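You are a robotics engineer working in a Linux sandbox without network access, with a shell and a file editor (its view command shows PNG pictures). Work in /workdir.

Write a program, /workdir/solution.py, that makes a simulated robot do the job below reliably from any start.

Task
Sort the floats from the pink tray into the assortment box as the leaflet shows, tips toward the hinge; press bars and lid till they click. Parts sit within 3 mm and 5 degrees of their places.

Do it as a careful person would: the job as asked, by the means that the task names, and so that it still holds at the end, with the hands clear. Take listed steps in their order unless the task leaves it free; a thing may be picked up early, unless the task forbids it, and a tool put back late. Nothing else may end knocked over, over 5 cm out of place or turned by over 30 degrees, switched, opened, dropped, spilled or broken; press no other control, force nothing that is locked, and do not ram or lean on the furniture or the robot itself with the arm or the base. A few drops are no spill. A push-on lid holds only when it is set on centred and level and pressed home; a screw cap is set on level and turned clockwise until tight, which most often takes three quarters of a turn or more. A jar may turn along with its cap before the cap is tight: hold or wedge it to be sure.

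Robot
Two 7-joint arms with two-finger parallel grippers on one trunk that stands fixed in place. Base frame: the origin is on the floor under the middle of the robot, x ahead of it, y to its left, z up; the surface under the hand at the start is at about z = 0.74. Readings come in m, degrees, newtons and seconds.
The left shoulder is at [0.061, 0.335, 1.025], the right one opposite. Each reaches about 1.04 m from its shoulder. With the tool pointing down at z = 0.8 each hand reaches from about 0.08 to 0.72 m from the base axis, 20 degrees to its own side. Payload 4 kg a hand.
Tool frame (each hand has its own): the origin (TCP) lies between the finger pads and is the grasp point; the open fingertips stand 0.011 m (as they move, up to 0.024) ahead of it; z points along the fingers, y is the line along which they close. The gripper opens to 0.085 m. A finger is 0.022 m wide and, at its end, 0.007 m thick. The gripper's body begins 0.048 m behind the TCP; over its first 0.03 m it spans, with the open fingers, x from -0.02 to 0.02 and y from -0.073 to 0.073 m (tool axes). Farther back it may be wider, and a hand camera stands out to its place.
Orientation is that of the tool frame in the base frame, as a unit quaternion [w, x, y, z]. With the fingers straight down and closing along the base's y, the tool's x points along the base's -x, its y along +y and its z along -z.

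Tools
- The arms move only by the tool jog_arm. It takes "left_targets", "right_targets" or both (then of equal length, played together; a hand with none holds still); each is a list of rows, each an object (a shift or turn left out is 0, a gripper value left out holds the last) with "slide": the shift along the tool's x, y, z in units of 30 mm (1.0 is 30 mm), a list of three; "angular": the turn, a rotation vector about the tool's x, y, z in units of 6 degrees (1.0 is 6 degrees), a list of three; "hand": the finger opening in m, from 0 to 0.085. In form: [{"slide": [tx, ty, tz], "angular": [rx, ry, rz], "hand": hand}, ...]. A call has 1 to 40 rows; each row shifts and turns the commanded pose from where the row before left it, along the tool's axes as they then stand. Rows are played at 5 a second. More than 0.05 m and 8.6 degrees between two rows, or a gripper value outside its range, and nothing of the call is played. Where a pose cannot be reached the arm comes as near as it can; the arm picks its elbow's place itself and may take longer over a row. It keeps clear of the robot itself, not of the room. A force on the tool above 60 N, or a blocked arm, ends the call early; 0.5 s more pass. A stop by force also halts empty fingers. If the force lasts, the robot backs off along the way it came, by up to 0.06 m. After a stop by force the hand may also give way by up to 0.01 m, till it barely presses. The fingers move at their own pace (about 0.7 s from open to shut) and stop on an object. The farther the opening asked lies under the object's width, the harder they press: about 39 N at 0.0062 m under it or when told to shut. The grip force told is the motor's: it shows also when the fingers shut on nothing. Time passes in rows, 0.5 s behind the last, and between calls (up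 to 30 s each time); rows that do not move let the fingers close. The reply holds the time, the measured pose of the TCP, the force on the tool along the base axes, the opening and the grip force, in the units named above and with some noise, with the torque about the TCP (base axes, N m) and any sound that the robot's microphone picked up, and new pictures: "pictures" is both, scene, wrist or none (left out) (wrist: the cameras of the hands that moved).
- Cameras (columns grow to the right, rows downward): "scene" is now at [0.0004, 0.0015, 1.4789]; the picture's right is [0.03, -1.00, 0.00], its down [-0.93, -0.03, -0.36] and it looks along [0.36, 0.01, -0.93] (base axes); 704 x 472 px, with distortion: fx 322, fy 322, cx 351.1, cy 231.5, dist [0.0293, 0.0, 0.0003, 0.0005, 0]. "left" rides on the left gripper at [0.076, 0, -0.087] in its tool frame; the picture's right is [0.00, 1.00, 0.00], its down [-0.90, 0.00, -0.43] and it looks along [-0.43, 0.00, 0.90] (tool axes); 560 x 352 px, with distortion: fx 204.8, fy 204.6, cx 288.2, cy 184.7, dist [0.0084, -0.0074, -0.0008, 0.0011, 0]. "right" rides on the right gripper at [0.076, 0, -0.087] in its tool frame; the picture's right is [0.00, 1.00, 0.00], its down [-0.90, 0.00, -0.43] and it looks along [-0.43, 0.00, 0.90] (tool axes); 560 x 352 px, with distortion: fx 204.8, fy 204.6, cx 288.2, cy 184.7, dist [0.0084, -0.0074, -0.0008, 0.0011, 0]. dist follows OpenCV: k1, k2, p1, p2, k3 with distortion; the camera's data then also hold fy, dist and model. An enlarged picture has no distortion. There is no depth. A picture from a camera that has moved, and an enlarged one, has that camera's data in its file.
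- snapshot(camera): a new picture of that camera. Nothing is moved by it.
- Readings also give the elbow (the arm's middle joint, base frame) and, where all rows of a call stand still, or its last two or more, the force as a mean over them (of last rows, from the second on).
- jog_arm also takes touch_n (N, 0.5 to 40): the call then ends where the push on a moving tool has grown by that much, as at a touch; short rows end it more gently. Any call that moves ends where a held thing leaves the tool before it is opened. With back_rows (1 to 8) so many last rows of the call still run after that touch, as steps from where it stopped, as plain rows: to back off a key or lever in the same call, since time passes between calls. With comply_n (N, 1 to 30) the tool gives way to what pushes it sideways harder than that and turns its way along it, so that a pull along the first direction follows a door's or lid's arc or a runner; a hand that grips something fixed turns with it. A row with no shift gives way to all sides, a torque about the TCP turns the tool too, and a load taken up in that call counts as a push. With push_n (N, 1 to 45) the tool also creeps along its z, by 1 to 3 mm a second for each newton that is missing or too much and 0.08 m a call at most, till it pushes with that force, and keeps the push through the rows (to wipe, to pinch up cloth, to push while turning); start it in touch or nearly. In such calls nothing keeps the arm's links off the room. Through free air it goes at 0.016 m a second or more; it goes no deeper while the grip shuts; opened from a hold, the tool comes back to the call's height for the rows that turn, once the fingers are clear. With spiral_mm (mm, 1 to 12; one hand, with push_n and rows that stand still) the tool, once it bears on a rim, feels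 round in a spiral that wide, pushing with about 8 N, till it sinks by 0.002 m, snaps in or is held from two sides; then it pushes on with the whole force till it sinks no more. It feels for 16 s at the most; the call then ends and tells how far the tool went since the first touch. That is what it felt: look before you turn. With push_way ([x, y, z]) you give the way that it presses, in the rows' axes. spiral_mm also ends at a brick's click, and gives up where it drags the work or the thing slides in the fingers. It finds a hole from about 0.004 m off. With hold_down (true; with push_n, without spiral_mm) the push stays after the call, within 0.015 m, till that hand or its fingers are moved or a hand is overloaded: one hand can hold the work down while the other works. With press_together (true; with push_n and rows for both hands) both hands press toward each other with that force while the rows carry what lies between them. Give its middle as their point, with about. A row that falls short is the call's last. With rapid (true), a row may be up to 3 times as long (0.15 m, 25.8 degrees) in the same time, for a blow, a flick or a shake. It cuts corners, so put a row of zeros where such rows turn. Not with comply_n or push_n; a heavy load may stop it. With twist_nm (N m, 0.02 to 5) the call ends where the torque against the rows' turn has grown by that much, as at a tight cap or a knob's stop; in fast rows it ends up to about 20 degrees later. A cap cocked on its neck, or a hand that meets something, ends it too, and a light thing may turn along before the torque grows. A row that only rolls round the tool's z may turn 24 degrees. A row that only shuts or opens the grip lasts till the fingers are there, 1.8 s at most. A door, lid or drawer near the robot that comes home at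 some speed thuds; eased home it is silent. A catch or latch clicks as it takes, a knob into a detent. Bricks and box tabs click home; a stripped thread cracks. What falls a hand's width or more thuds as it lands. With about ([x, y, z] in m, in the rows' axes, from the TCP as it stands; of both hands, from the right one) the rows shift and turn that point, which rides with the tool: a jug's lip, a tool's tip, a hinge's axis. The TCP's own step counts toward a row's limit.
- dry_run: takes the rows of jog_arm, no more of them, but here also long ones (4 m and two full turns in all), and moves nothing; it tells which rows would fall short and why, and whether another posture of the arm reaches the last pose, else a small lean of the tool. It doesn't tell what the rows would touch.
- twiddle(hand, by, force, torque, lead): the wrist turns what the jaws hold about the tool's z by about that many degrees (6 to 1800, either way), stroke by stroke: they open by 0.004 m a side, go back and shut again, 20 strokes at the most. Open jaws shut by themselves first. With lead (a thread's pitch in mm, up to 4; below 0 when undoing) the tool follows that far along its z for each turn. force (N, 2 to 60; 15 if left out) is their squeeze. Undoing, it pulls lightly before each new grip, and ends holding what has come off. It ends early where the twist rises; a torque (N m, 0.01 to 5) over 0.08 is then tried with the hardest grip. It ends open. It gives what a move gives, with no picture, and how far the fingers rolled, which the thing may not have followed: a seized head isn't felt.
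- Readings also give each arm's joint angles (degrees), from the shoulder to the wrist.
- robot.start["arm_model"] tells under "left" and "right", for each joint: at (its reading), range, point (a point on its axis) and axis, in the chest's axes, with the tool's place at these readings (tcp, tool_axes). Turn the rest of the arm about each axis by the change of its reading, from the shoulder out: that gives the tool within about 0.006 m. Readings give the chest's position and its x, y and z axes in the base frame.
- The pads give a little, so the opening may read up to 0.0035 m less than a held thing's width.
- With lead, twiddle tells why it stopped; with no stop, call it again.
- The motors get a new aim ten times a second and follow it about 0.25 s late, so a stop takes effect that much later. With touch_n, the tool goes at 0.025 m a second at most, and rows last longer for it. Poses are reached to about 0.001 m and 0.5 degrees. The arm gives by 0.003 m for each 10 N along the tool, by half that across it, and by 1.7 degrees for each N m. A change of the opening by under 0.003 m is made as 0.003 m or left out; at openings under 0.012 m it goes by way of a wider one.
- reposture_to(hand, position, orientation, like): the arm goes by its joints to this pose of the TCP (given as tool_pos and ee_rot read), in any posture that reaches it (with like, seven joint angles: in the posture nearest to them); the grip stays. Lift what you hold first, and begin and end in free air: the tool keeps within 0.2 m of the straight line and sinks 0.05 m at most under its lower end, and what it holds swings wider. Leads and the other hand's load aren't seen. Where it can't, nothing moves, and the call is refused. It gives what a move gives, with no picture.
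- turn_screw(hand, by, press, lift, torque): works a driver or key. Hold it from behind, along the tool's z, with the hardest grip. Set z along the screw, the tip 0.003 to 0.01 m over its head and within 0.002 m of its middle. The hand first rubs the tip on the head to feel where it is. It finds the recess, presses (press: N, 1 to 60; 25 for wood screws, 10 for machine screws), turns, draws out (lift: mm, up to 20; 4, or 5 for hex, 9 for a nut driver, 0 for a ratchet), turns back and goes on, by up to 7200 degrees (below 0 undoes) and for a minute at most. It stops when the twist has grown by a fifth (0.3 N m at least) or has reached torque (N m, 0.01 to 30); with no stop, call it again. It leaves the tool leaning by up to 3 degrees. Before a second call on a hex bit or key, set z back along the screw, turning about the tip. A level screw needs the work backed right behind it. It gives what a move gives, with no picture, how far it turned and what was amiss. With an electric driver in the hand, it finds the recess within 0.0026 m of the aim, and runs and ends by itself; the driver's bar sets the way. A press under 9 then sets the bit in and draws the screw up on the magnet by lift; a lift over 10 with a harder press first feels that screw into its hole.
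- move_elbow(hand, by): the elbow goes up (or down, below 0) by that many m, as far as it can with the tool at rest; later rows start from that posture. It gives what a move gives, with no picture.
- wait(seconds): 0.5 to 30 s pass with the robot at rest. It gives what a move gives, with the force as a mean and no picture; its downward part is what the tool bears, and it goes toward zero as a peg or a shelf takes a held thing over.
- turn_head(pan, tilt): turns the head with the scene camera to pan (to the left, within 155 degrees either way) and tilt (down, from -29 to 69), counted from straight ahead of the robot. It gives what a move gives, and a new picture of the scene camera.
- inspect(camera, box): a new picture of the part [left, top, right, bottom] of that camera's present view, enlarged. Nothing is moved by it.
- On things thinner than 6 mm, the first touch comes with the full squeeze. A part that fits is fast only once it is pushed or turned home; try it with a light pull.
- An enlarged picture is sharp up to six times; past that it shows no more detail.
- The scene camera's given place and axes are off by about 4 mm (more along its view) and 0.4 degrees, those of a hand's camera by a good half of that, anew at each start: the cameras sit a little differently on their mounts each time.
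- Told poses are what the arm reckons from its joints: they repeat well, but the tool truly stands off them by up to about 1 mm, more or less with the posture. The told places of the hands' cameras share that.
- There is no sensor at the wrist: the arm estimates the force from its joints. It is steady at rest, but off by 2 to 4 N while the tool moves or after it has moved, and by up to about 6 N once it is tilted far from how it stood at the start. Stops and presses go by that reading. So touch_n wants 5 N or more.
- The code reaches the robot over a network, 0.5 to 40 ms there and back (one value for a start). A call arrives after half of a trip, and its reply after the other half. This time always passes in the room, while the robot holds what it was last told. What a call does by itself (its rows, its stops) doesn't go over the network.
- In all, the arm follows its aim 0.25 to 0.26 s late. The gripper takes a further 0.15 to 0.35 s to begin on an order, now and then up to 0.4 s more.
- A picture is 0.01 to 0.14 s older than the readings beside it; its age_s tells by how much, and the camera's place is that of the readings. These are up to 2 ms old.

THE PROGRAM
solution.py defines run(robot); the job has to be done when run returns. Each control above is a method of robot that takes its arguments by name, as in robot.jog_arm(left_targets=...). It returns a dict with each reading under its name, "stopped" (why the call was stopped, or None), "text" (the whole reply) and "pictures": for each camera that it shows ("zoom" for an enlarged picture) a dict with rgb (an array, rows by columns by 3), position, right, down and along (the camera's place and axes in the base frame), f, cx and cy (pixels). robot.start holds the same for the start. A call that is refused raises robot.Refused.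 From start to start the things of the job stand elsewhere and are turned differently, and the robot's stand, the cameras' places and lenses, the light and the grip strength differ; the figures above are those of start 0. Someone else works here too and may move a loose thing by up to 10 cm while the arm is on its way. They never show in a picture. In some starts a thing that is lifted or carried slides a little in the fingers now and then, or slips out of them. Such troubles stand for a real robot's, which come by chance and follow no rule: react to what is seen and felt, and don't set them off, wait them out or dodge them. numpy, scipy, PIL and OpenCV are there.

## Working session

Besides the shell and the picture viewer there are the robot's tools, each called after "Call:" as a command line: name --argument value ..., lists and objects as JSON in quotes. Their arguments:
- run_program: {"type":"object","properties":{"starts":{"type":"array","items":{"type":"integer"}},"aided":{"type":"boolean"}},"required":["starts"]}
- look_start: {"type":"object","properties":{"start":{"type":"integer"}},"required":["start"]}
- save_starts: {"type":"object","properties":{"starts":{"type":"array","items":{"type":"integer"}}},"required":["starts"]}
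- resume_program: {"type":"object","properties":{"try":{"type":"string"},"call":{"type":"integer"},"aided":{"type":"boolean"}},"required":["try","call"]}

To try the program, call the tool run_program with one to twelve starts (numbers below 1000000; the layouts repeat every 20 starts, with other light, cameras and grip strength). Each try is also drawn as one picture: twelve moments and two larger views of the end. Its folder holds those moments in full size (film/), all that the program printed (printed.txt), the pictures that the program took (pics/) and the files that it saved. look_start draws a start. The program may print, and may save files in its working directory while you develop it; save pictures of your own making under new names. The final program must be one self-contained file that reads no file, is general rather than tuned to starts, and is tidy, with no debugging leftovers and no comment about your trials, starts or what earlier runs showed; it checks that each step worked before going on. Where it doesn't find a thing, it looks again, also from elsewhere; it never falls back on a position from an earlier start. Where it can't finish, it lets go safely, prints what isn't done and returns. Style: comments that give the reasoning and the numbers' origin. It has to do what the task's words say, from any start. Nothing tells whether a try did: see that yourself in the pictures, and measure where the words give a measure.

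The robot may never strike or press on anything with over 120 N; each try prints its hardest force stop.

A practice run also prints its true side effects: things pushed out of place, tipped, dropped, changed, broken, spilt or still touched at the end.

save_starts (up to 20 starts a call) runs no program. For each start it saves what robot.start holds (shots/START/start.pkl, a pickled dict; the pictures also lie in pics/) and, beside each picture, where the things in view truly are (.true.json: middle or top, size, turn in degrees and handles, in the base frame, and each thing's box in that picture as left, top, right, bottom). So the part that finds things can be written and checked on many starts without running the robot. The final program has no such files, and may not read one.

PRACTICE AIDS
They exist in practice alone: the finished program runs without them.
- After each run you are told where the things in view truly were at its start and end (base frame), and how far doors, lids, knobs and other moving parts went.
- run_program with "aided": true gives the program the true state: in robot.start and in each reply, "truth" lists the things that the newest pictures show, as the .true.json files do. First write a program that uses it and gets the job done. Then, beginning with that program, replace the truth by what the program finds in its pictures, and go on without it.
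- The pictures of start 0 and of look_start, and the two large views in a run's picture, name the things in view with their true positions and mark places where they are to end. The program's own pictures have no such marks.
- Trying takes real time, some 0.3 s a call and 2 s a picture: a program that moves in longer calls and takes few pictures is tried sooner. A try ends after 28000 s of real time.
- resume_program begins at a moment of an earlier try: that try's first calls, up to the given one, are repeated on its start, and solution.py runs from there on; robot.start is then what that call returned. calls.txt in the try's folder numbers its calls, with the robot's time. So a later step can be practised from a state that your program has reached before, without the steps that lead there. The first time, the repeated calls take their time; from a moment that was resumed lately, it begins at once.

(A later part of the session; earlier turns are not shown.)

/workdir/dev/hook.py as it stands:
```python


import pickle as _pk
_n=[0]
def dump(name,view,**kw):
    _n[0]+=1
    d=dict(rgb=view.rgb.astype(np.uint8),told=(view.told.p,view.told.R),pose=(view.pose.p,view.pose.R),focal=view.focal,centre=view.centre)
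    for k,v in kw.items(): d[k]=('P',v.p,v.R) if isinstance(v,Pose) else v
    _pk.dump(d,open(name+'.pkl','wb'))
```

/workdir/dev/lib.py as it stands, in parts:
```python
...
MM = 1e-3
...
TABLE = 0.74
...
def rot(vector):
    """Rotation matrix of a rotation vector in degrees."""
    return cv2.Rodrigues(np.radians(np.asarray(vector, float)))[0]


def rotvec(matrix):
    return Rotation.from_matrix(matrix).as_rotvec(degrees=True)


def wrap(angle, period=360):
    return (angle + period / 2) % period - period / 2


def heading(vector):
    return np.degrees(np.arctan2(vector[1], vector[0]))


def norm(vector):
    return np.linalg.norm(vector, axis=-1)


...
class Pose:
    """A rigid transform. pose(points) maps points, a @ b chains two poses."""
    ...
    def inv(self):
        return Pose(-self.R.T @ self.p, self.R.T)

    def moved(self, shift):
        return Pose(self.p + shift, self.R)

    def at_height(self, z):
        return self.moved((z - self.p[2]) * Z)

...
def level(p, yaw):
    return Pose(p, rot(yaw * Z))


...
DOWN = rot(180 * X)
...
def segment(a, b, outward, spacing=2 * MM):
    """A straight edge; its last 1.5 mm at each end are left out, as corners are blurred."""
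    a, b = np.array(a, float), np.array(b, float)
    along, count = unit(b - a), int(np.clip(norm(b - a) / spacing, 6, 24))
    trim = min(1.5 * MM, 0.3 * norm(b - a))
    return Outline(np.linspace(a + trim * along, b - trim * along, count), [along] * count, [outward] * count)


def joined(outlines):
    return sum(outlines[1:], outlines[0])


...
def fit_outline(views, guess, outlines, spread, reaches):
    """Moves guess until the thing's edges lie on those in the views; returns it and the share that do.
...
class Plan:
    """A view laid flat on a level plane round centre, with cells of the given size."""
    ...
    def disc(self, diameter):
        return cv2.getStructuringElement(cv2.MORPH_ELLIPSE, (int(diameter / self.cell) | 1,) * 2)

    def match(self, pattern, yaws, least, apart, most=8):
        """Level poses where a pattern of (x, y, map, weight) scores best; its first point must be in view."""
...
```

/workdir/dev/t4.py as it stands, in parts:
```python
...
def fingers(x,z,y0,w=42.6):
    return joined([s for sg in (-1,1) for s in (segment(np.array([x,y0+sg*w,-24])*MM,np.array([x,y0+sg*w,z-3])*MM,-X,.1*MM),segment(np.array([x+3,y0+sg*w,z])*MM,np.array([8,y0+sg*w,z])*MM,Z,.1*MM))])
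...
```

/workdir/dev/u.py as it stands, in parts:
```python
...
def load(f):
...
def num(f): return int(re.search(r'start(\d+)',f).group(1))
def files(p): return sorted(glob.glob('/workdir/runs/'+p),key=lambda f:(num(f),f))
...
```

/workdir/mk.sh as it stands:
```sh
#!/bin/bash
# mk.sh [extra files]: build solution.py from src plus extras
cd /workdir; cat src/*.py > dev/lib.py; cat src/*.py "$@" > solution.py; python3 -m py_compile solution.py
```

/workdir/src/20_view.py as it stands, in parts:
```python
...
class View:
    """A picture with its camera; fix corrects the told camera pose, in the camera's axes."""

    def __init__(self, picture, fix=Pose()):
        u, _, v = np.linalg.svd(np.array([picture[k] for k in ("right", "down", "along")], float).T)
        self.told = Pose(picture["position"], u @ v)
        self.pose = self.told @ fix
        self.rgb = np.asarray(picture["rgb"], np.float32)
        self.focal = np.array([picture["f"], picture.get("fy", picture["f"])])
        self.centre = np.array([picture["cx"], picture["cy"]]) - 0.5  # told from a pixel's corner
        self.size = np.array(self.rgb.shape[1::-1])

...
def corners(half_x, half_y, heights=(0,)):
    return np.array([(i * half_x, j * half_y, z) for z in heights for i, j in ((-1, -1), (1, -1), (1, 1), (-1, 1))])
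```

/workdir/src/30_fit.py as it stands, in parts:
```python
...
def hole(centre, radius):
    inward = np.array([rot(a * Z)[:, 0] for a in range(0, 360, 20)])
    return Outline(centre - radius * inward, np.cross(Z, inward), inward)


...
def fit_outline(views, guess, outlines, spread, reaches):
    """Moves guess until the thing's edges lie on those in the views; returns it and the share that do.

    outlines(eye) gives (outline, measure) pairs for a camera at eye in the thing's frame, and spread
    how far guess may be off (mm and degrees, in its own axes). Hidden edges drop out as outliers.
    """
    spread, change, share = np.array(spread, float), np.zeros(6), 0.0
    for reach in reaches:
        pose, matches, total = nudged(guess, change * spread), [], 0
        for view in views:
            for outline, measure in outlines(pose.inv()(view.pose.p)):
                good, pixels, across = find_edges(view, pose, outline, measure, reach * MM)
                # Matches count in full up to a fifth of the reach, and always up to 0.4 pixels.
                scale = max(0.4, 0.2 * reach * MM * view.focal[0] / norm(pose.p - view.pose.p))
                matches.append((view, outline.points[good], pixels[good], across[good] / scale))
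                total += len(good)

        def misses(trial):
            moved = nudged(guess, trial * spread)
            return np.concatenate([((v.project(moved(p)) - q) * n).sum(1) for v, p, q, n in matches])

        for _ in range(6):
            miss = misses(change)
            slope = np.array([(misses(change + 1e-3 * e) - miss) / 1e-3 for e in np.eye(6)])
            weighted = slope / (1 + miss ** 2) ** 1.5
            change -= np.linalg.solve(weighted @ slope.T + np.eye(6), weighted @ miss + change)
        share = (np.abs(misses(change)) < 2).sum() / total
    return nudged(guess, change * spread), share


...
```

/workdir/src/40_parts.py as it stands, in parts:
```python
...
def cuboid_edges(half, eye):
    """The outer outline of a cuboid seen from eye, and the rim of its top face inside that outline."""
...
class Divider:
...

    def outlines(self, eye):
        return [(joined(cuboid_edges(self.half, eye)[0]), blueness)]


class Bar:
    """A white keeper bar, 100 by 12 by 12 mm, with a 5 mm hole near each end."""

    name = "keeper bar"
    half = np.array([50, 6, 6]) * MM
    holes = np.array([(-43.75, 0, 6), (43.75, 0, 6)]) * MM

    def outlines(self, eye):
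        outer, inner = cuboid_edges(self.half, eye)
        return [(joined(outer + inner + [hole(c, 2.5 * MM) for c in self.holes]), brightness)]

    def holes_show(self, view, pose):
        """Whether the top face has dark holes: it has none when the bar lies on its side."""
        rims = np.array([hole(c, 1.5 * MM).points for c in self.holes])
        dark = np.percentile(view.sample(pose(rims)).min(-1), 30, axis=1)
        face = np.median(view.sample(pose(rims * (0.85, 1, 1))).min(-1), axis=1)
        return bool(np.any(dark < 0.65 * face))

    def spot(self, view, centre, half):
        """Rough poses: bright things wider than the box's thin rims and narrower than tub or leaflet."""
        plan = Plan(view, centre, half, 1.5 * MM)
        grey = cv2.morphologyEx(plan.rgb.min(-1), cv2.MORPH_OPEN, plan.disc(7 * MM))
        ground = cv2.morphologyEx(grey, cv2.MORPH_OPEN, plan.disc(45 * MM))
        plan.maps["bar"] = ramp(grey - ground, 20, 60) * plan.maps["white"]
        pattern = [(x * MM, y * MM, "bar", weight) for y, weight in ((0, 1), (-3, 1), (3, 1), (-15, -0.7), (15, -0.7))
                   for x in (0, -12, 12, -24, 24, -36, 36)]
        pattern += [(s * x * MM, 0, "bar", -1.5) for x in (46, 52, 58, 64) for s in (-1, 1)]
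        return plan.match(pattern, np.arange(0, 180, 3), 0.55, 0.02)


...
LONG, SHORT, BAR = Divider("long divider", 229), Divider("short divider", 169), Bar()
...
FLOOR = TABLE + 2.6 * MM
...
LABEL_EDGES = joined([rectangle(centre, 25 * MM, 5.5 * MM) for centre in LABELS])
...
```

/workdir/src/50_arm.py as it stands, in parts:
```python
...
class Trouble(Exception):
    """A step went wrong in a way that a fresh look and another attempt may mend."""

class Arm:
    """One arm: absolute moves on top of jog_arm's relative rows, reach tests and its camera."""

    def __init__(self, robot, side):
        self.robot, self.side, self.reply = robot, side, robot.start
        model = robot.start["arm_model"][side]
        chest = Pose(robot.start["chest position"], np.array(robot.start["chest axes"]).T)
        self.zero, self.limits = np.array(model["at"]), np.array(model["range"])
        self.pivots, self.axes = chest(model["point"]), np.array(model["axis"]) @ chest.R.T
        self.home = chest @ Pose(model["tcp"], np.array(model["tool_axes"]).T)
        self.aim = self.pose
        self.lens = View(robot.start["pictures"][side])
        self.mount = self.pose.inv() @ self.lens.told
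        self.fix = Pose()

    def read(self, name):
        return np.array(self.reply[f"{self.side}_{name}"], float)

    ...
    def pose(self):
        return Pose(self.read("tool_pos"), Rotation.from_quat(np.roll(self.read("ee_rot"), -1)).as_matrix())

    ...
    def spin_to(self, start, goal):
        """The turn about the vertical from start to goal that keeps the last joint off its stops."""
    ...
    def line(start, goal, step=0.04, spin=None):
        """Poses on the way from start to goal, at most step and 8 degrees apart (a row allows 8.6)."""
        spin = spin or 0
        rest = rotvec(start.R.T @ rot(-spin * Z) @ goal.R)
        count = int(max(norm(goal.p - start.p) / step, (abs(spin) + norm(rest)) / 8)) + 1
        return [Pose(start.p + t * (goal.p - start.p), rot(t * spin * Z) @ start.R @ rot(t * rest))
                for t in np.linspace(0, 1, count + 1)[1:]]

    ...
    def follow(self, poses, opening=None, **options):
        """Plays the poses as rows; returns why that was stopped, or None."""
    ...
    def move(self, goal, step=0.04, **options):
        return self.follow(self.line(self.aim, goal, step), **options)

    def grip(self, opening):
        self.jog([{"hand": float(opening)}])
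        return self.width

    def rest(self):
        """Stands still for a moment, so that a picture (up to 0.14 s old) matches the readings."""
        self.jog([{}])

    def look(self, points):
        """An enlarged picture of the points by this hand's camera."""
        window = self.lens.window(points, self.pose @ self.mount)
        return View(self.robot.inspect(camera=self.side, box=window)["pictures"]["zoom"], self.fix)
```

View /workdir/pics/a.png

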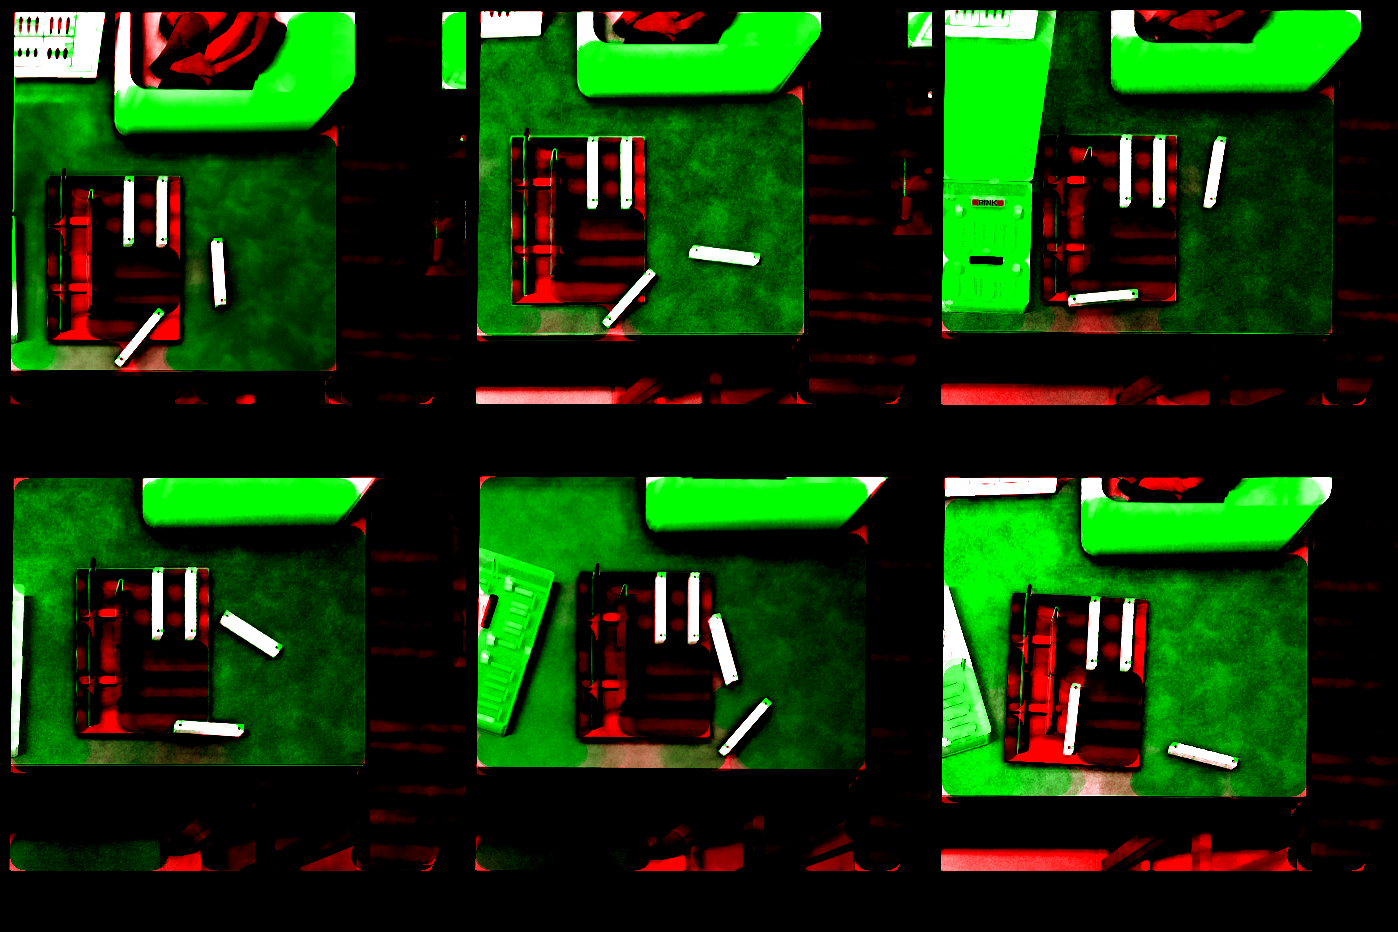

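```bash
cd /workdir && python3 - <<'EOF'
import re
s=open('src/40_parts.py').read()
s=s.replace('''                   for x in (0, -12, 12, -24, 24, -36, 36)]
        pattern += [(s * x * MM, 0, "bar", -1.5) for x in (46, 52, 58, 64) for s in (-1, 1)]
        return plan.match(pattern, np.arange(0, 180, 3), 0.55, 0.02)''','''                   for x in (0, -12, 12, -24, 24, -36, 36, -42, 42, -47, 47)]
        pattern += [(s * x * MM, y * MM, "bar", -0.7) for x in (52, 56, 60, 66) for s in (-1, 1) for y in (-3, 0, 3)]
        return plan.match(pattern, np.arange(0, 180, 3), 0.65, 0.02)''')
s=s.replace('''        return [(joined(cuboid_edges(self.half, eye)[0]), blueness)]
''','''        return [(joined(cuboid_edges(self.half, eye)[0]), blueness)]

    def spot(self, view, centre, half):
        """Rough poses: blue streaks about as long as this divider."""
        plan, found = Plan(view, centre, half, MM), []
        mask = cv2.morphologyEx(np.uint8(plan.maps["blue"] > 0.5), cv2.MORPH_CLOSE, plan.disc(7 * MM))
        for contour in cv2.findContours(mask, cv2.RETR_EXTERNAL, cv2.CHAIN_APPROX_NONE)[0]:
            points = plan.points[contour[:, 0, 1], contour[:, 0, 0]]
            if len(points) > 100:
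                axis = np.linalg.eigh(np.cov(points.T))[1][:, -1]
                if abs(np.ptp(points @ axis) - 2 * self.half[0] - 0.01) < 0.028:
                    found.append(level((points.max(0) + points.min(0)) / 2, heading(axis)))
        return found
''')
open('src/40_parts.py','w').write(s)

s=open('src/20_view.py').read()
s=s.replace('''    """A picture with its camera; fix corrects the told camera pose, in the camera's axes."""

    def __init__(self, picture, fix=Pose()):''','''    """A picture with the pose and lens of its camera."""

    def __init__(self, picture):''')
s=s.replace('''        self.told = Pose(picture["position"], u @ v)
        self.pose = self.told @ fix
''','''        self.pose = Pose(picture["position"], u @ v)
''')
open('src/20_view.py','w').write(s)

s=open('src/50_arm.py').read()
s=s.replace('''class Arm:
''','''# The hand camera's nominal place in the tool frame.
MOUNT = Pose(np.array([75.75, 0, -87]) * MM, rot([-19.99, -19.99, 88.36]))


class Arm:
''')
s=s.replace('''        self.mount = self.pose.inv() @ self.lens.told
        self.fix = Pose()
''','''        self.mount = MOUNT
''')
i=s.index('    def look(self, points)')
s=s[:i]+'''    def look(self, points):
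        """An enlarged picture of the points by this hand's camera; its tool is the tool's pose then."""
        window = self.lens.window(points, self.pose @ self.mount)
        view = View(self.robot.inspect(camera=self.side, box=window)["pictures"]["zoom"])
        # The picture's axes are told more finely than the tool's quaternion.
        view.tool = Pose(self.pose.p, view.pose.R @ MOUNT.R.T)
        view.pose = view.tool @ self.mount
        return view

    def calibrate(self):
        """Finds how the camera really sits on its mount, from the outline of the wide open fingers."""
        view = self.look(self.pose(corners(0.014, 0.056, (-0.03, 0.014))))
        edges = joined([segment(np.array(a) * MM + y * Y, np.array(b) * MM + y * Y, outward, 0.5 * MM)
                        for y in (-self.width / 2, self.width / 2)
                        for a, b, outward in (((-11.5, 0, -24), (-11.5, 0, 9.9), -X), ((-8.5, 0, 12.9), (8, 0, 12.9), Z))])
        seen, share = fit_outline([view], view.tool, lambda eye: [(edges, darkness)],
                                  (3, 3, 3, 0.3, 0.3, 0.3), (5, 3, 1.5, 0.7, 0.4))
        if share > 0.8:
            self.mount = seen.inv() @ view.pose
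        return share > 0.8
'''
open('src/50_arm.py','w').write(s)
s=open('dev/hook.py').read()
s=s.replace("told=(view.told.p,view.told.R),","told=(view.pose.p,view.pose.R),")
s=s.replace("    for k,v in kw.items()","    if hasattr(view,'tool'): kw['tool']=view.tool\n    for k,v in kw.items()")
open('dev/hook.py','w').write(s)
EOF
./mk.sh; cd dev; cat > t7.py <<'EOF'
from u import *
for n in range(20):
    st=pickle.load(open(f'../shots/{n}/start.pkl','rb'))
    class R: start=st
    o=[]
    for sd in ('left','right'):
        a=Arm(R,sd); m=MOUNT.inv()@a.pose.inv()@a.lens.pose; o+=[norm(m.p)/MM,norm(rotvec(m.R)),a.lens.focal[0]]
    print(n,np.array(o),end=' ')
print()
for f in files('007*/scene2.pkl'):
    v=load(f); tr={t['name']:t for t in v.truth}
    b=BAR.spot(v,np.array([.45,-.35,.752]),(.35,.35))
    r=[fit_outline([v],g,BAR.outlines,[6,4,3,.1,3,4],[7,4,2,1]) for g in b]
    msg='%d bars '%num(f)+' '.join('%.2f%s'%(s,'h' if BAR.holes_show(v,p) else '-') for p,s in r)
    for D in (LONG,SHORT):
        for g in D.spot(v,np.array([.45,-.3,.761]),(.35,.35)):
            p,s=fit_outline([v],g,D.outlines,[5,5,1,.1,.1,3],[7,4,2,1])
            w=load(f.replace('scene2','div')); q,s2=fit_outline([w],p,D.outlines,[6,6,.3,.1,.1,2],[12,6,3,1.5,.7])
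            msg+=' | %s %.2f %s %.1f %.2f'%((p.p-tr[D.name]['centre'])/MM,s,(q.p-tr[D.name]['centre'])/MM,wrap(q.yaw-tr[D.name]['yaw'],90),s2)
    print(msg)
EOF
python3 t7.py
```

```text
0 [  0.92   0.09 204.8    1.3    0.06 204.8 ] 1 [  0.86   0.1  204.8    0.82   0.1  204.8 ] 2 [  0.79   0.08 204.8    1.05   0.18 204.8 ] 3 [  0.59   0.05 204.8    1.31   0.04 204.8 ] 4 [  0.8    0.11 204.8    1.25   0.09 204.8 ] 5 [  0.96   0.09 204.8    1.21   0.05 204.8 ] 6 [  0.45   0.12 204.8    1.03   0.04 204.8 ] 7 [  1.25   0.17 204.8    1.58   0.07 204.8 ] 8 [  0.52   0.12 204.8    1.06   0.05 204.8 ] 9 [  0.95   0.15 204.8    1.33   0.11 204.8 ] 10 [  1.26   0.22 204.8    1.03   0.15 204.8 ] 11 [  0.68   0.07 204.8    0.93   0.06 204.8 ] 12 [  1.07   0.07 204.8    1.26   0.07 204.8 ] 13 [  1.06   0.05 204.8    1.14   0.06 204.8 ] 14 [  1.19   0.08 204.8    1.17   0.03 204.8 ] 15 [  1.01   0.05 204.8    0.94   0.08 204.8 ] 16 [  1.22   0.03 204.8    1.26   0.09 204.8 ] 17 [  0.7    0.07 204.8    1.04   0.11 204.8 ] 18 [  1.11   0.06 204.8    1.32   0.1  204.8 ] 19 [  0.66   0.08 204.8    0.89   0.13 204.8 ] 
0 bars 0.96h 0.95h 0.83h 1.00h 0.14- 0.21- 0.21h 0.26- | [-4.64 -1.03  0.03] 0.58 [3.62 0.5  0.2 ] -0.5 0.88 | [-5.14 -0.92 -0.09] 0.66 [ 3.29 -0.89  0.08] -0.3 0.95
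1 bars 0.97h 0.97h 0.87h 0.93h | [ 4.66 -0.02 -0.65] 0.97 [ 4.33  0.26 -0.65] -0.3 0.84 | [ 5.09 -0.38 -0.91] 0.95 [ 3.44 -0.05 -0.94] -0.1 0.57
2 bars 0.79h 0.97h 0.91h 0.99h 0.11h | [0.59 3.4  0.15] 0.67 [1.29 4.16 0.25] 0.4 0.95 | [ 0.96  2.82 -0.33] 0.81 [ 1.52  3.33 -0.4 ] 0.4 0.72
3 bars 0.88h 0.98h 0.15h 0.84h 0.58h 0.22- 0.20h 0.16- | [ 1.87 -6.14 -0.3 ] 0.90 [ 1.99  1.07 -0.32] 0.1 0.85 | [ 2.19 -6.49 -0.41] 0.94 [ 1.49  0.45 -0.41] 0.1 0.83
4 bars 0.97h 0.97h 0.94h 0.91h | [ 2.53  6.17 -0.45] 0.88 [ 0.79  1.99 -0.48] 0.2 0.71 | [ 3.    5.62 -0.81] 0.87 [-1.48  0.36 -0.66] 0.0 0.87
7 bars 0.96h 0.95h 0.99h 0.44h | [ 1.42 -2.14  0.72] 0.77 [ 0.15 -0.58  0.89] -0.0 0.90 | [ 2.06 -3.07 -0.91] 0.86 [-0.07 -2.11 -0.83] 0.1 0.78
8 bars 0.98h 0.96h 0.98h 0.98h 0.07- 0.04h | [3.43 3.38 1.09] 0.70 [-1.06 -0.64  1.05] -0.2 0.89 | [ 3.95  2.69 -0.32] 0.78 [-1.75 -1.4  -0.39] 0.2 0.83
10 bars 1.00h 0.99h 0.99h 0.84h 0.29h 0.21- | [11.01  9.79  0.53] 0.69 [-0.63  4.1   0.84] -0.0 0.92 | [10.89  9.38  0.64] 0.87 [10.91  2.56  0.66] 0.1 0.57
13 bars 0.97h 0.92h 0.99h 0.98h 0.26- 0.24- 0.25- | [ 4.38  6.35 -1.24] 0.74 [ 2.79  0.68 -1.23] -0.2 0.77 | [ 3.92  6.18 -0.14] 0.80 [ 1.52 -0.34 -0.1 ] 0.0 0.53
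14 bars 0.81h 0.99h 0.95h 0.99h 0.20h 0.09h 0.11- 0.11- | [ 4.88 -8.38  0.95] 0.92 [3.69 0.69 0.9 ] 0.2 0.78 | [ 5.64 -9.14 -0.59] 0.90 [ 3.15 -0.09 -0.6 ] 0.1 0.83
15 bars 0.74h 0.99h 0.95h 0.96h | [-0.25  0.82 -0.31] 0.80 [ 0.19  4.46 -0.28] 0.1 0.79 | [-2.01  1.18 -0.5 ] 0.80 [ 0.44  3.25 -0.45] 0.1 0.55
19 bars 0.87h 0.41h 0.99h 0.82h 0.26- 0.21- 0.34- 0.10- | [10.2  -1.47  0.44] 0.71 [2.92 1.94 0.44] -0.1 0.90 | [ 8.59 -1.91  0.43] 0.80 [1.4  0.67 0.45] 0.1 0.53
```

```bash
cd /workdir && python3 - <<'EOF'
s=open('src/30_fit.py').read()
s=s.replace('''    outlines(eye) gives (outline, measure) pairs for a camera at eye in the thing's frame, and spread
    how far guess may be off (mm and degrees, in its own axes). Hidden edges drop out as outliers.''','''    outlines(eye, reach) gives (outline, measure) pairs for a camera at eye in the thing's frame. spread
    tells how far guess may be off (mm and degrees, in its own axes). Hidden edges drop out as outliers.''')
s=s.replace("outlines(pose.inv()(view.pose.p)):","outlines(pose.inv()(view.pose.p), reach):")
open('src/30_fit.py','w').write(s)
s=open('src/40_parts.py').read()
s=s.replace("def outlines(self, eye):","def outlines(self, eye, reach):")
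s=s.replace('''        return [(joined(outer + inner + [hole(c, 2.5 * MM) for c in self.holes]), brightness)]''','''        details = inner + [hole(c, 2.5 * MM) for c in self.holes] if reach <= 2 else []
        return [(joined(outer + details), brightness)]''')
open('src/40_parts.py','w').write(s)
s=open('src/50_arm.py').read()
s=s.replace("lambda eye:","lambda *_:")
s=s.replace('''    def grip(self''','''    def travel(self, goal):
        """Up to the travel height, across, and down to goal."""
        start = self.aim.at_height(max(self.aim.p[2], HIGH))
        end = goal.at_height(max(goal.p[2], HIGH))
        way = self.line(self.aim, start) + self.line(start, end, spin=self.spin_to(start, end))
        stopped = self.follow(way + self.line(end, goal, 0.03) + [goal])
        if stopped:
            raise Trouble(f"the {self.side} arm was stopped on its way: {stopped}")

    def grip(self''')
s=s.replace('''# The hand camera's nominal''','''HIGH = TABLE + 0.22  # fingers and load pass over the open lid, whose edge stands 0.165 m high
# The hand camera's nominal''')
open('src/50_arm.py','w').write(s)
EOF
cat >> dev/hook.py <<'EOF'
np.set_printoptions(suppress=True,precision=2,linewidth=170)
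def P(p): return '(%s|%s)'%(' '.join('%.1f'%v for v in p.p/MM),' '.join('%.1f'%v for v in rotvec(p.R)))
_jog=Arm.jog
def _j(self,rows,**o):
    s=_jog(self,rows,**o); r=self.reply
    extra={k:v for k,v in r.items() if not k.startswith(('left_','right_','chest','head')) and k not in('t','text','pictures','truth','stopped')}
    print('   jog',self.side[0],len(rows),o,'t%.0f'%r['t'],self.pose.p/MM,'w%.1f'%(self.width/MM),'g',self.read('finger_force'),'F',self.read('contact_force'),s or '',extra or '')
    return s
Arm.jog=_j
EOF
cat > dev/e1.py <<'EOF'

def setup(robot):
    L,R=Arm(robot,'left'),Arm(robot,'right')
    for a,s in ((L,1),(R,-1)):
        a.travel(level([0.33,s*0.46,1.08],-s*120)@Pose(R=DOWN))
    r=robot.turn_head(pan=0,tilt=60)
    return L,R,r['truth'],View(r['pictures']['scene'])
def scene(robot,sc,pts,name):
    r=robot.inspect(camera='scene',box=sc.window(pts,sc.pose)); v=View(r['pictures']['zoom']); dump(name,v,truth=r.get('truth')); return v
def mbox(a,box,name):
    v=a.look(box(corners(0.1,0.09)))
    p,s=fit_outline([v],box,lambda *_:[(LABEL_EDGES,colourfulness)],[5,5,2,.2,.2,2],[4,2,1,.5])
    print('box',name,P(p),'%.2f'%s); dump(name,v,box=p); return p
def divider(robot,R,sc,D,g,box,yaw,off):
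    n=D.name[0]
    g=level(g.p,wrap(g.yaw,180)+180)
    R.travel(g@Pose([-0.05,-0.05,0.17],DOWN)); v=R.look(g(corners(D.half[0]+.02,.02,(-.015,.015))))
    p,s=fit_outline([v],g,D.outlines,[6,6,2,1,.3,2],[12,6,3,1.5,.7]); print('div',P(p),s); dump(n+'0',v,fit=p)
    G=Pose([off,0,0.0135+0.011],DOWN)
    p=level(p.p,p.yaw)
    R.follow(R.line(R.aim,(p@G).moved(.04*Z)),opening=0.02); R.rest()
    v2=R.look(p(corners(D.half[0]+.02,.02,(-.015,.015))))
    q,s=fit_outline([v,v2],p,D.outlines,[6,6,2,1,.3,2],[3,1.5,.7]); print('div',P(q),s); dump(n+'1',v2,fit=q)
    p=level(q.p,q.yaw)
    R.move(p@G,0.005,touch_n=8); R.grip(0)
    held=R.pose.inv()@p
    R.move(R.aim.moved(.03*Z),0.006)
    goal=box@level([0,0,.0135],yaw)
    R.travel((goal@held.inv()).at_height(HIGH))
    box=mbox(R,box,n+'box')
    v=R.look((R.pose@held)(corners(D.half[0]+.01,.01,(-.015,.015))))
    q,s=fit_outline([v],v.tool@held,D.outlines,[3,.5,.3,.1,.3,.5],[4,2,1,.5]); h2=v.tool.inv()@q; print('held',P(held),P(h2),s); dump(n+'2',v,fit=q)
    goal=level(box.p,box.yaw)@level([0,0,.0135],yaw)@h2.inv()
    R.move(goal.moved(.04*Z)); R.rest()
    dump(n+'3',R.look(box(corners(.12,.09,(0,.04)))))
    R.move(goal.moved(-.002*Z),0.002,touch_n=8); print('off',P(goal.inv()@R.pose)); print(R.reply['text'])
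    dump(n+'4',R.look(box(corners(.12,.09,(0,.04)))))
    R.follow([R.aim]*8,push_n=15); print('off',P(goal.inv()@R.pose))
    R.grip(0.012); R.move(R.aim.moved(.03*Z),0.01); R.travel(R.aim.at_height(HIGH))
    box=mbox(R,box,n+'5'); scene(robot,sc,box(corners(.13,.1,(0,.04))),n+'6')
    return box
def run(robot):
    L,R,truth,sc=setup(robot); tr={t['name']:t for t in truth}
    box=level([*tr['assortment box']['centre'][:2],FLOOR],tr['assortment box']['yaw'])
    v=scene(robot,sc,np.array([.48,-.3,TABLE])+corners(.28,.26),'s')
    R.travel(box@level([0,0,.22],-90)@Pose(R=DOWN)); print(R.calibrate(),P(MOUNT.inv()@R.mount))
    box=mbox(R,box,'box0')
    for D,yaw,off in ((LONG,0 if abs(wrap(box.yaw+90))<45 else 180,.03),(SHORT,-90,.02)):
        g=D.spot(v,np.array([.45,-.3,.761]),(.35,.35))[0]
        R.grip(.085)
        box=divider(robot,R,sc,D,g,box,yaw,off)
    print(' '*2500)
EOF
./mk.sh dev/hook.py dev/e1.py
```

```text
(no output)
```

Call:
run_program --starts '[0,2,3]' --aided true

```text
start 0: the program ran to its end; ended at 83 s after 54 calls; force stops 0; side effects: none; picture: runs/009_start0/film.png
truly, at the start (base frame, m): assortment box middle [0.377, 0.094, 0.757], turned -88.0 degrees; big wooden float middle [0.523, 0.282, 0.751], turned -7.0 degrees; big wooden float middle [0.523, 0.393, 0.751], turned 13.0 degrees; big wooden float middle [0.351, 0.282, 0.751], turned -169.0 degrees; big pink float middle [0.523, 0.338, 0.75], turned 170.0 degrees; big pink float middle [0.523, 0.447, 0.75], turned -7.0 degrees; big pink float middle [0.351, 0.338, 0.75], turned 7.0 degrees; big lime float middle [0.438, 0.447, 0.751], turned 177.0 degrees; big lime float middle [0.352, 0.392, 0.751], turned 178.0 degrees; big lime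 float middle [0.35, 0.448, 0.751], turned -16.0 degrees; big orange float middle [0.435, 0.393, 0.753], turned -3.0 degrees; big orange float middle [0.435, 0.283, 0.753], turned -13.0 degrees; big orange float middle [0.435, 0.337, 0.753], turned 14.0 degrees; long divider middle [0.422, -0.095, 0.761], turned 0.0 degrees; short divider middle [0.422, -0.135, 0.761], turned 0.0 degrees; keeper bar middle [0.4, -0.334, 0.746], turned -176.0 degrees
truly, at the end (base frame, m): assortment box middle [0.378, 0.092, 0.757], turned -88.0 degrees; big wooden float middle [0.523, 0.282, 0.751], turned -7.0 degrees; big wooden float middle [0.523, 0.393, 0.751], turned 13.0 degrees; big wooden float middle [0.351, 0.282, 0.751], turned -169.0 degrees; big pink float middle [0.523, 0.338, 0.75], turned 170.0 degrees; big pink float middle [0.523, 0.447, 0.75], turned -7.0 degrees; big pink float middle [0.351, 0.338, 0.75], turned 7.0 degrees; big lime float middle [0.438, 0.447, 0.751], turned 177.0 degrees; big lime float middle [0.352, 0.392, 0.751], turned 178.0 degrees; big lime float middle [0.35, 0.448, 0.751], turned -16.0 degrees; big orange float middle [0.435, 0.393, 0.753], turned -3.0 degrees; big orange float middle [0.435, 0.283, 0.753], turned -13.0 degrees; big orange float middle [0.435, 0.337, 0.753], turned 14.0 degrees; long divider middle [0.378, 0.093, 0.756], turned 92.0 degrees; short divider middle [0.378, 0.092, 0.756], turned 2.0 degrees; keeper bar middle [0.4, -0.334, 0.746], turned -176.0 degrees

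start 2: the program ran to its end; ended at 78 s after 53 calls; force stops 0; side effects: none; picture: runs/009_start2/film.png
truly, at the start (base frame, m): assortment box middle [0.472, 0.11, 0.757], turned 9.0 degrees; big wooden float middle [0.573, 0.283, 0.751], turned -7.0 degrees; big wooden float middle [0.573, 0.393, 0.751], turned 13.0 degrees; big wooden float middle [0.4, 0.283, 0.751], turned -169.0 degrees; big pink float middle [0.573, 0.338, 0.75], turned 170.0 degrees; big pink float middle [0.573, 0.448, 0.75], turned -7.0 degrees; big pink float middle [0.401, 0.338, 0.75], turned 7.0 degrees; big lime float middle [0.487, 0.448, 0.751], turned 177.0 degrees; big lime float middle [0.402, 0.393, 0.751], turned 178.0 degrees; big lime float middle [0.4, 0.448, 0.751], turned -16.0 degrees; big orange float middle [0.485, 0.393, 0.753], turned -3.0 degrees; big orange float middle [0.485, 0.283, 0.753], turned -13.0 degrees; big orange float middle [0.485, 0.337, 0.753], turned 14.0 degrees; long divider middle [0.472, -0.095, 0.761], turned 0.0 degrees; short divider middle [0.472, -0.135, 0.761], turned 0.0 degrees; keeper bar middle [0.418, -0.394, 0.746], turned 83.0 degrees
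truly, at the end (base frame, m): assortment box middle [0.472, 0.111, 0.757], turned 9.0 degrees; big wooden float middle [0.573, 0.283, 0.751], turned -7.0 degrees; big wooden float middle [0.573, 0.393, 0.751], turned 13.0 degrees; big wooden float middle [0.4, 0.283, 0.751], turned -169.0 degrees; big pink float middle [0.573, 0.338, 0.75], turned 170.0 degrees; big pink float middle [0.573, 0.448, 0.75], turned -7.0 degrees; big pink float middle [0.401, 0.338, 0.75], turned 7.0 degrees; big lime float middle [0.487, 0.448, 0.751], turned 177.0 degrees; big lime float middle [0.402, 0.393, 0.751], turned 178.0 degrees; big lime float middle [0.4, 0.448, 0.751], turned -16.0 degrees; big orange float middle [0.485, 0.393, 0.753], turned -3.0 degrees; big orange float middle [0.485, 0.283, 0.753], turned -13.0 degrees; big orange float middle [0.485, 0.337, 0.753], turned 14.0 degrees; long divider middle [0.472, 0.111, 0.756], turned 9.0 degrees; short divider middle [0.468, 0.108, 0.783], turned 99.0 degrees; keeper bar middle [0.418, -0.394, 0.746], turned 83.0 degrees

start 3: the program ran to its end; ended at 83 s after 54 calls; force stops 0; side effects: none; picture: runs/009_start3/film.png
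truly, at the start (base frame, m): assortment box middle [0.392, 0.093, 0.757], turned -86.0 degrees; big wooden float middle [0.523, 0.282, 0.751], turned -7.0 degrees; big wooden float middle [0.523, 0.393, 0.751], turned 13.0 degrees; big wooden float middle [0.351, 0.282, 0.751], turned -169.0 degrees; big pink float middle [0.523, 0.338, 0.75], turned 170.0 degrees; big pink float middle [0.523, 0.447, 0.75], turned -7.0 degrees; big pink float middle [0.351, 0.338, 0.75], turned 7.0 degrees; big lime float middle [0.438, 0.447, 0.751], turned 177.0 degrees; big lime float middle [0.352, 0.392, 0.751], turned 178.0 degrees; big lime float middle [0.35, 0.448, 0.751], turned -16.0 degrees; big orange float middle [0.435, 0.393, 0.753], turned -3.0 degrees; big orange float middle [0.435, 0.283, 0.753], turned -13.0 degrees; big orange float middle [0.435, 0.337, 0.753], turned 14.0 degrees; long divider middle [0.422, -0.095, 0.761], turned 0.0 degrees; short divider middle [0.422, -0.135, 0.761], turned 0.0 degrees; keeper bar middle [0.357, -0.195, 0.754], turned 0.0 degrees
truly, at the end (base frame, m): assortment box middle [0.375, 0.092, 0.757], turned -87.0 degrees; big wooden float middle [0.523, 0.282, 0.751], turned -7.0 degrees; big wooden float middle [0.523, 0.393, 0.751], turned 13.0 degrees; big wooden float middle [0.351, 0.282, 0.751], turned -169.0 degrees; big pink float middle [0.523, 0.338, 0.75], turned 170.0 degrees; big pink float middle [0.523, 0.447, 0.75], turned -7.0 degrees; big pink float middle [0.351, 0.338, 0.75], turned 7.0 degrees; big lime float middle [0.438, 0.447, 0.751], turned 177.0 degrees; big lime float middle [0.352, 0.392, 0.751], turned 178.0 degrees; big lime float middle [0.35, 0.448, 0.751], turned -16.0 degrees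; big orange float middle [0.435, 0.393, 0.753], turned -3.0 degrees; big orange float middle [0.435, 0.283, 0.753], turned -13.0 degrees; big orange float middle [0.435, 0.337, 0.753], turned 14.0 degrees; long divider middle [0.376, 0.092, 0.756], turned 93.0 degrees; short divider middle [0.376, 0.092, 0.756], turned 3.0 degrees; keeper bar middle [0.357, -0.196, 0.754], turned 0.0 degrees
```

```bash
cd /workdir && cut -c1-260 runs/009_start2/printed.txt; grep -v jog runs/009_start3/printed.txt | cut -c1-200 | grep -v '^right_\|^chest\|^head'; grep 'touch\|push' runs/009_start3/printed.txt | cut -c1-300
```

```text
   jog l 11 {} t3 [ 330.   459.9 1079.7] w85.2 g 0.1 F [ 0.  -1.8  1.8]  {"left joints allow a turn about the tool's z of": [100.0, -320.0]}
   jog r 15 {} t6 [ 330.  -460.3 1080.7] w85.2 g 0.0 F [ 0.3  1.4 -0.2]  {"right joints allow a turn about the tool's z of": [320.0, -30.0]}
   jog r 29 {} t14 [471.4 109.4 962.7] w85.2 g 0.0 F [0.  1.3 1.5]  {"right joints allow a turn about the tool's z of": [70.0, -320.0]}
True (-2.2 -2.3 -0.2|-0.1 -0.1 0.2)
box box0 (470.6 112.4 742.8|0.3 0.2 8.9) 0.99
   jog r 1 {} t15 [471.4 109.4 962.9] w85.2 g 0.0 F [0.  1.3 1.4]  {"right joints allow a turn about the tool's z of": [70.0, -320.0]}
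   jog r 36 {} t22 [525.9 -42.9 930.4] w85.2 g 0.0 F [-2.   0.3  1.1]  {"right joints allow a turn about the tool's z of": [360.0, -60.0]}
div (471.4 -94.4 761.2|0.0 2.9 -179.7) 0.7397260273972602
   jog r 4 {} t24 [441.  -95.4 825.5] w19.9 g 0.0 F [-0.3  2.1  1.8]  {"right joints allow a turn about the tool's z of": [360.0, -80.0]}
   jog r 1 {} t25 [441.  -95.4 825.4] w19.9 g 0.1 F [-0.3  2.1  1.7]  {"right joints allow a turn about the tool's z of": [360.0, -80.0]}
div (472.1 -94.7 759.9|-0.3 2.9 -179.8) 0.6691729323308271
   jog r 9 {'touch_n': 8} t27 [442.3 -95.  784.1] w19.9 g 0.0 F [ 0.2  1.2 -0.2]  {"right joints allow a turn about the tool's z of": [360.0, -80.0]}
   jog r 1 {} t28 [442.3 -95.  784. ] w2.9 g 38.6 F [-0.2  1.3 -0.3]  {"right joints allow a turn about the tool's z of": [360.0, -80.0]}
   jog r 6 {} t30 [442.8 -95.4 814.5] w2.9 g 37.9 F [ 1.6  3.1 -0.3]  {"right joints allow a turn about the tool's z of": [360.0, -80.0]}
   jog r 12 {} t33 [440.4 106.9 960. ] w2.9 g 39.2 F [0.1 1.9 0.1]  {"right joints allow a turn about the tool's z of": [340.0, -60.0]}
box lbox (470.6 111.9 743.4|0.3 0.2 8.9) 0.94
held (-29.9 0.1 24.0|179.9 0.4 0.2) (-29.8 0.2 24.0|179.9 -0.2 0.2) 0.4931506849315068
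   jog r 4 {} t34 [440.6 106.7 820.2] w2.9 g 38.8 F [-1.   0.3 -1.8]  {"right joints allow a turn about the tool's z of": [350.0, -70.0]}
   jog r 1 {} t35 [440.5 106.7 820.7] w2.9 g 38.7 F [-0.9  0.4 -1.8]  {"right joints allow a turn about the tool's z of": [350.0, -70.0]}
   jog r 22 {'touch_n': 8} t38 [440.9 106.7 810.1] w2.9 g 38.5 F [-1.3  3.1  0.1] stopped in row 9 (right hand): the force on the tool changed by as much as was asked; the commanded pose now lies on the row's line, as far along as the tool got {"right joints a
off (0.4 -0.5 -29.1|-0.0 0.3 -0.2)
t: 37.5
left_tool_pos: [0.3303, 0.4597, 1.0797]
left_ee_rot: [0.0, -0.498, 0.867, 0.0]
left_contact_force: [1.0, -1.5, 2.2]
left_ft_torque: [0.26, 0.16, 0.13]
left_width: 0.0852
left_finger_force: 0.0
left_joint angles: [76.6, -29.1, 69.0, 103.1, 27.0, 88.4, 109.2]
left_elbow: [0.0231, 0.527, 1.3951]
right_tool_pos: [0.4409, 0.1067, 0.8101]
right_ee_rot: [-0.003, -0.078, 0.997, -0.001]
right_contact_force: [-1.3, 3.1, 0.1]
right_ft_torque: [-0.5, -0.07, 0.15]
right_width: 0.0029
right_finger_force: 38.5
right_joint angles: [31.7, 55.1, -34.8, 73.6, 32.1, 61.3, 118.7]
right_elbow: [0.355, -0.155, 1.269]
right joints allow a turn about the tool's z of: [350.0, -70.0]
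chest position: [-0.0002, -0.0001, 1.0249]
chest axes: [[1.0, 0.0, 0.0], [0.0, 1.0, 0.0], [0.0, 0.0, 1.0]]
head pan, tilt: [0.0, 60.1]
stopped in row 9 (right hand): the force on the tool changed by as much as was asked; the commanded pose now lies on the row's line, as far along as the tool got
   jog r 8 {'push_n': 15} t40 [442.  107.1 800.9] w2.9 g 38.6 F [-1.9 -0.8 15.5]  {"right joints allow a turn about the tool's z of": [350.0, -70.0]}
off (-0.7 -0.3 -19.9|-0.2 0.5 -0.2)
   jog r 1 {} t42 [442.  107.  800.8] w12.0 g 0.1 F [-0.9  2.3  0.7]  {"right joints allow a turn about the tool's z of": [350.0, -70.0]}
   jog r 4 {} t43 [440.6 106.5 821.2] w12.0 g 0.1 F [-1.8  0.5  1.6]  {"right joints allow a turn about the tool's z of": [350.0, -70.0]}
   jog r 6 {} t45 [440.1 106.5 941.1] w12.0 g 0.1 F [-1.4  1.6 -1.1]  {"right joints allow a turn about the tool's z of": [340.0, -60.0]}
box l5 (470.7 112.4 743.0|0.2 0.0 9.0) 0.95
   jog r 1 {} t47 [440.1 106.4 940.8] w85.2 g 0.0 F [-1.4  1.6 -1.1]  {"right joints allow a turn about the tool's z of": [340.0, -60.0]}
   jog r 9 {} t49 [526.  -84.2 912.8] w85.2 g 0.0 F [ 0.8  1.4 -1. ]  {"right joints allow a turn about the tool's z of": [360.0, -60.0]}
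div (472.3 -134.7 760.3|-0.0 1.9 -179.7) 0.8904109589041096
   jog r 4 {} t51 [ 452.2 -135.2  806.7] w19.9 g 0.0 F [-2.   1.1 -0.8]  {"right joints allow a turn about the tool's z of": [360.0, -80.0]}
   jog r 1 {} t52 [ 452.3 -135.2  806.7] w19.9 g 0.1 F [-2.1  1.1 -0.8]  {"right joints allow a turn about the tool's z of": [360.0, -80.0]}
div (472.4 -134.5 760.7|-0.7 -0.0 -179.9) 0.7328767123287672
   jog r 8 {'touch_n': 8} t54 [ 452.  -135.7  772.3] w19.9 g 0.1 F [-1.9  2.4  2.3] stopped in row 8 (right hand): the force on the tool changed by as much as was asked; the commanded pose now lies on the row's line, as far along as the tool got {"right joints
   jog r 1 {} t55 [ 453.  -135.2  772.4] w2.9 g 38.2 F [-0.9  1.9 -0.4]  {"right joints allow a turn about the tool's z of": [360.0, -80.0]}
   jog r 6 {} t57 [ 452.7 -135.   802.2] w2.9 g 38.5 F [-2.   1.4 -0.2]  {"right joints allow a turn about the tool's z of": [360.0, -80.0]}
   jog r 39 {} t65 [475.1  94.5 959.2] w2.9 g 38.7 F [-1.5  1.9 -1.1]  {"right joints allow a turn about the tool's z of": [70.0, -330.0]}
box sbox (470.4 112.7 742.6|0.3 0.0 8.9) 0.98
held (-19.4 0.6 11.8|180.0 0.3 -0.2) (-23.7 0.3 11.8|180.0 -0.0 -0.2) 0.5753424657534246
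   jog r 4 {} t67 [475.3  91.1 808.4] w2.9 g 38.9 F [-0.8  2.1 -1.2]  {"right joints allow a turn about the tool's z of": [80.0, -340.0]}
   jog r 1 {} t69 [475.5  89.8 806.9] w2.9 g 37.9 F [-0.8  4.2  0.4]  {"right joints allow a turn about the tool's z of": [80.0, -340.0]}
   jog r 22 {'touch_n': 8} t71 [475.9  90.2 798.6] w2.9 g 38.7 F [-1.1  0.8 -0.1] stopped in row 9 (right hand): the force on the tool changed by as much as was asked; the commanded pose now lies on the row's line, as far along as the tool got {"right joints a
off (-0.7 -1.7 -30.7|0.1 0.2 0.0)
t: 71.1
left_tool_pos: [0.3303, 0.4597, 1.0798]
left_ee_rot: [0.0, -0.498, 0.867, 0.0]
left_contact_force: [-0.5, 0.1, 1.5]
left_ft_torque: [0.02, -0.05, 0.14]
left_width: 0.0852
left_finger_force: 0.0
left_joint angles: [76.6, -29.1, 69.0, 103.1, 27.0, 88.4, 109.2]
left_elbow: [0.023, 0.5269, 1.395]
right_tool_pos: [0.4759, 0.0902, 0.7986]
right_ee_rot: [0.0, 0.76, -0.65, 0.001]
right_contact_force: [-1.1, 0.8, -0.1]
right_ft_torque: [-0.2, -0.14, 0.0]
right_width: 0.0029
right_finger_force: 38.7
right_joint angles: [54.1, 52.4, 17.5, 72.9, -16.3, 57.1, -115.2]
right_elbow: [0.261, -0.062, 1.2801]
right joints allow a turn about the tool's z of: [80.0, -340.0]
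chest position: [-0.0002, -0.0001, 1.0249]
chest axes: [[1.0, 0.0, 0.0], [0.0, 1.0, 0.0], [0.0, 0.0, 1.0]]
head pan, tilt: [0.0, 60.1]
stopped in row 9 (right hand): the force on the tool changed by as much as was asked; the commanded pose now lies on the row's line, as far along as the tool got
   jog r 8 {'push_n': 15} t73 [475.9  91.2 794.7] w2.9 g 38.4 F [-2.5 -1.  14. ]  {"right joints allow a turn about the tool's z of": [80.0, -340.0]}
off (-1.7 -1.9 -26.8|0.5 0.7 -0.2)
   jog r 1 {} t75 [475.8  91.1 794.8] w12.0 g 0.1 F [-1.   1.5 -0.5]  {"right joints allow a turn about the tool's z of": [80.0, -340.0]}
   jog r 4 {} t76 [475.7  90.1 815.1] w12.0 g 0.0 F [0.6 1.9 0.3]  {"right joints allow a turn about the tool's z of": [80.0, -340.0]}
   jog r 7 {} t78 [475.5  89.6 946.1] w12.0 g 0.0 F [-0.3 -1.6  1.1]  {"right joints allow a turn about the tool's z of": [70.0, -330.0]}
box s5 (470.7 112.8 742.2|0.5 0.0 8.9) 0.92
                                                                                                                                                                                                                                                                    
True (-1.3 0.8 -2.7|-0.1 0.1 0.0)
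box box0 (393.0 92.8 743.1|0.2 -0.1 -86.3) 1.00
div (423.1 -95.7 761.0|-0.0 2.4 -180.0) 0.7123287671232876
div (423.2 -95.6 761.1|0.7 -2.1 179.9) 0.5821917808219178
box lbox (393.0 92.6 743.3|-0.0 -0.2 -86.3) 0.73
held (-29.5 -0.6 24.5|-179.9 -0.3 0.4) (-29.5 0.1 24.6|-179.9 -0.0 0.3) 0.3424657534246575
off (-0.7 -0.6 -8.8|0.0 0.1 0.3)
t: 43.0
left_tool_pos: [0.3303, 0.4598, 1.0804]
left_ee_rot: [0.003, -0.501, 0.866, -0.001]
left_contact_force: [1.7, -0.6, -0.9]
left_ft_torque: [0.07, 0.2, -0.02]
left_width: 0.0853
left_finger_force: 0.0
left_joint angles: [-23.6, -1.5, 2.3, 101.7, 0.0, 79.6, 145.8]
left_elbow: [0.0481, 0.3308, 1.445]
right joints allow a turn about the tool's z of: [90.0, -360.0]
stopped in row 21 (right hand): the force on the tool changed by as much as was asked; the commanded pose now lies on the row's line, as far along as the tool got
off (-0.8 -0.7 -8.8|0.0 0.1 0.3)
box l5 (394.3 92.7 742.8|-0.1 -0.3 -86.6) 0.99
div (423.1 -135.9 759.0|0.0 -2.0 179.9) 0.9
div (423.1 -135.7 759.4|0.3 -1.3 179.9) 0.6416666666666667
box sbox (394.0 93.4 742.3|0.2 -0.2 -86.6) 1.00
held (-19.6 -0.2 14.9|-179.8 -0.6 -0.2) (-20.1 0.2 15.0|-179.8 -0.0 -0.2) 0.4794520547945205
off (-0.3 0.6 -11.4|-0.3 -0.4 0.0)
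t: 76.0
left_tool_pos: [0.3303, 0.4598, 1.0804]
left_ee_rot: [0.003, -0.501, 0.866, -0.001]
left_contact_force: [2.4, 0.3, -1.5]
left_ft_torque: [-0.02, 0.19, 0.0]
left_width: 0.0853
left_finger_force: 0.0
left_joint angles: [-23.6, -1.5, 2.3, 101.7, 0.0, 79.6, 145.8]
left_elbow: [0.0481, 0.3308, 1.445]
right joints allow a turn about the tool's z of: [350.0, -90.0]
stopped in row 14 (right hand): the force on the tool changed by as much as was asked; the commanded pose now lies on the row's line, as far along as the tool got
off (-0.9 0.8 -11.2|-0.4 -0.4 0.0)
box s5 (397.3 89.6 742.8|0.2 -0.2 -86.6) 0.21
                                                                                                                                                                                                        
   jog r 8 {'touch_n': 8} t25 [393.7 -95.1 785.5] w20.0 g 0.1 F [ 0.5 -0.3 -0.2]  {"right joints allow a turn about the tool's z of": [360.0, -90.0]}
   jog r 22 {'touch_n': 8} t43 [395.6  63.8 790. ] w2.7 g 32.8 F [0.4 0.2 0.1] stopped in row 21 (right hand): the force on the tool changed by as much as was asked; the commanded pose now lies on the row's line, as far along as the tool got {"right joints allow a turn about the tool's z of": [90.0,
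   jog r 8 {'push_n': 15} t45 [395.7  63.9 790. ] w2.7 g 32.4 F [-3.1 -2.9 15.5]  {"right joints allow a turn about the tool's z of": [90.0, -360.0]}
   jog r 8 {'touch_n': 8} t65 [ 403.6 -135.5  774.7] w19.7 g 0.0 F [0.4 0.7 0.2]  {"right joints allow a turn about the tool's z of": [360.0, -90.0]}
   jog r 22 {'touch_n': 8} t76 [374.4  92.5 782.2] w2.7 g 32.5 F [ 0.6 -0.3  1.3] stopped in row 14 (right hand): the force on the tool changed by as much as was asked; the commanded pose now lies on the row's line, as far along as the tool got {"right joints allow a turn about the tool's z of": [35
   jog r 8 {'push_n': 15} t78 [374.9  92.8 782. ] w2.7 g 32.5 F [-1.3 -3.3 15.7]  {"right joints allow a turn about the tool's z of": [350.0, -90.0]}
```

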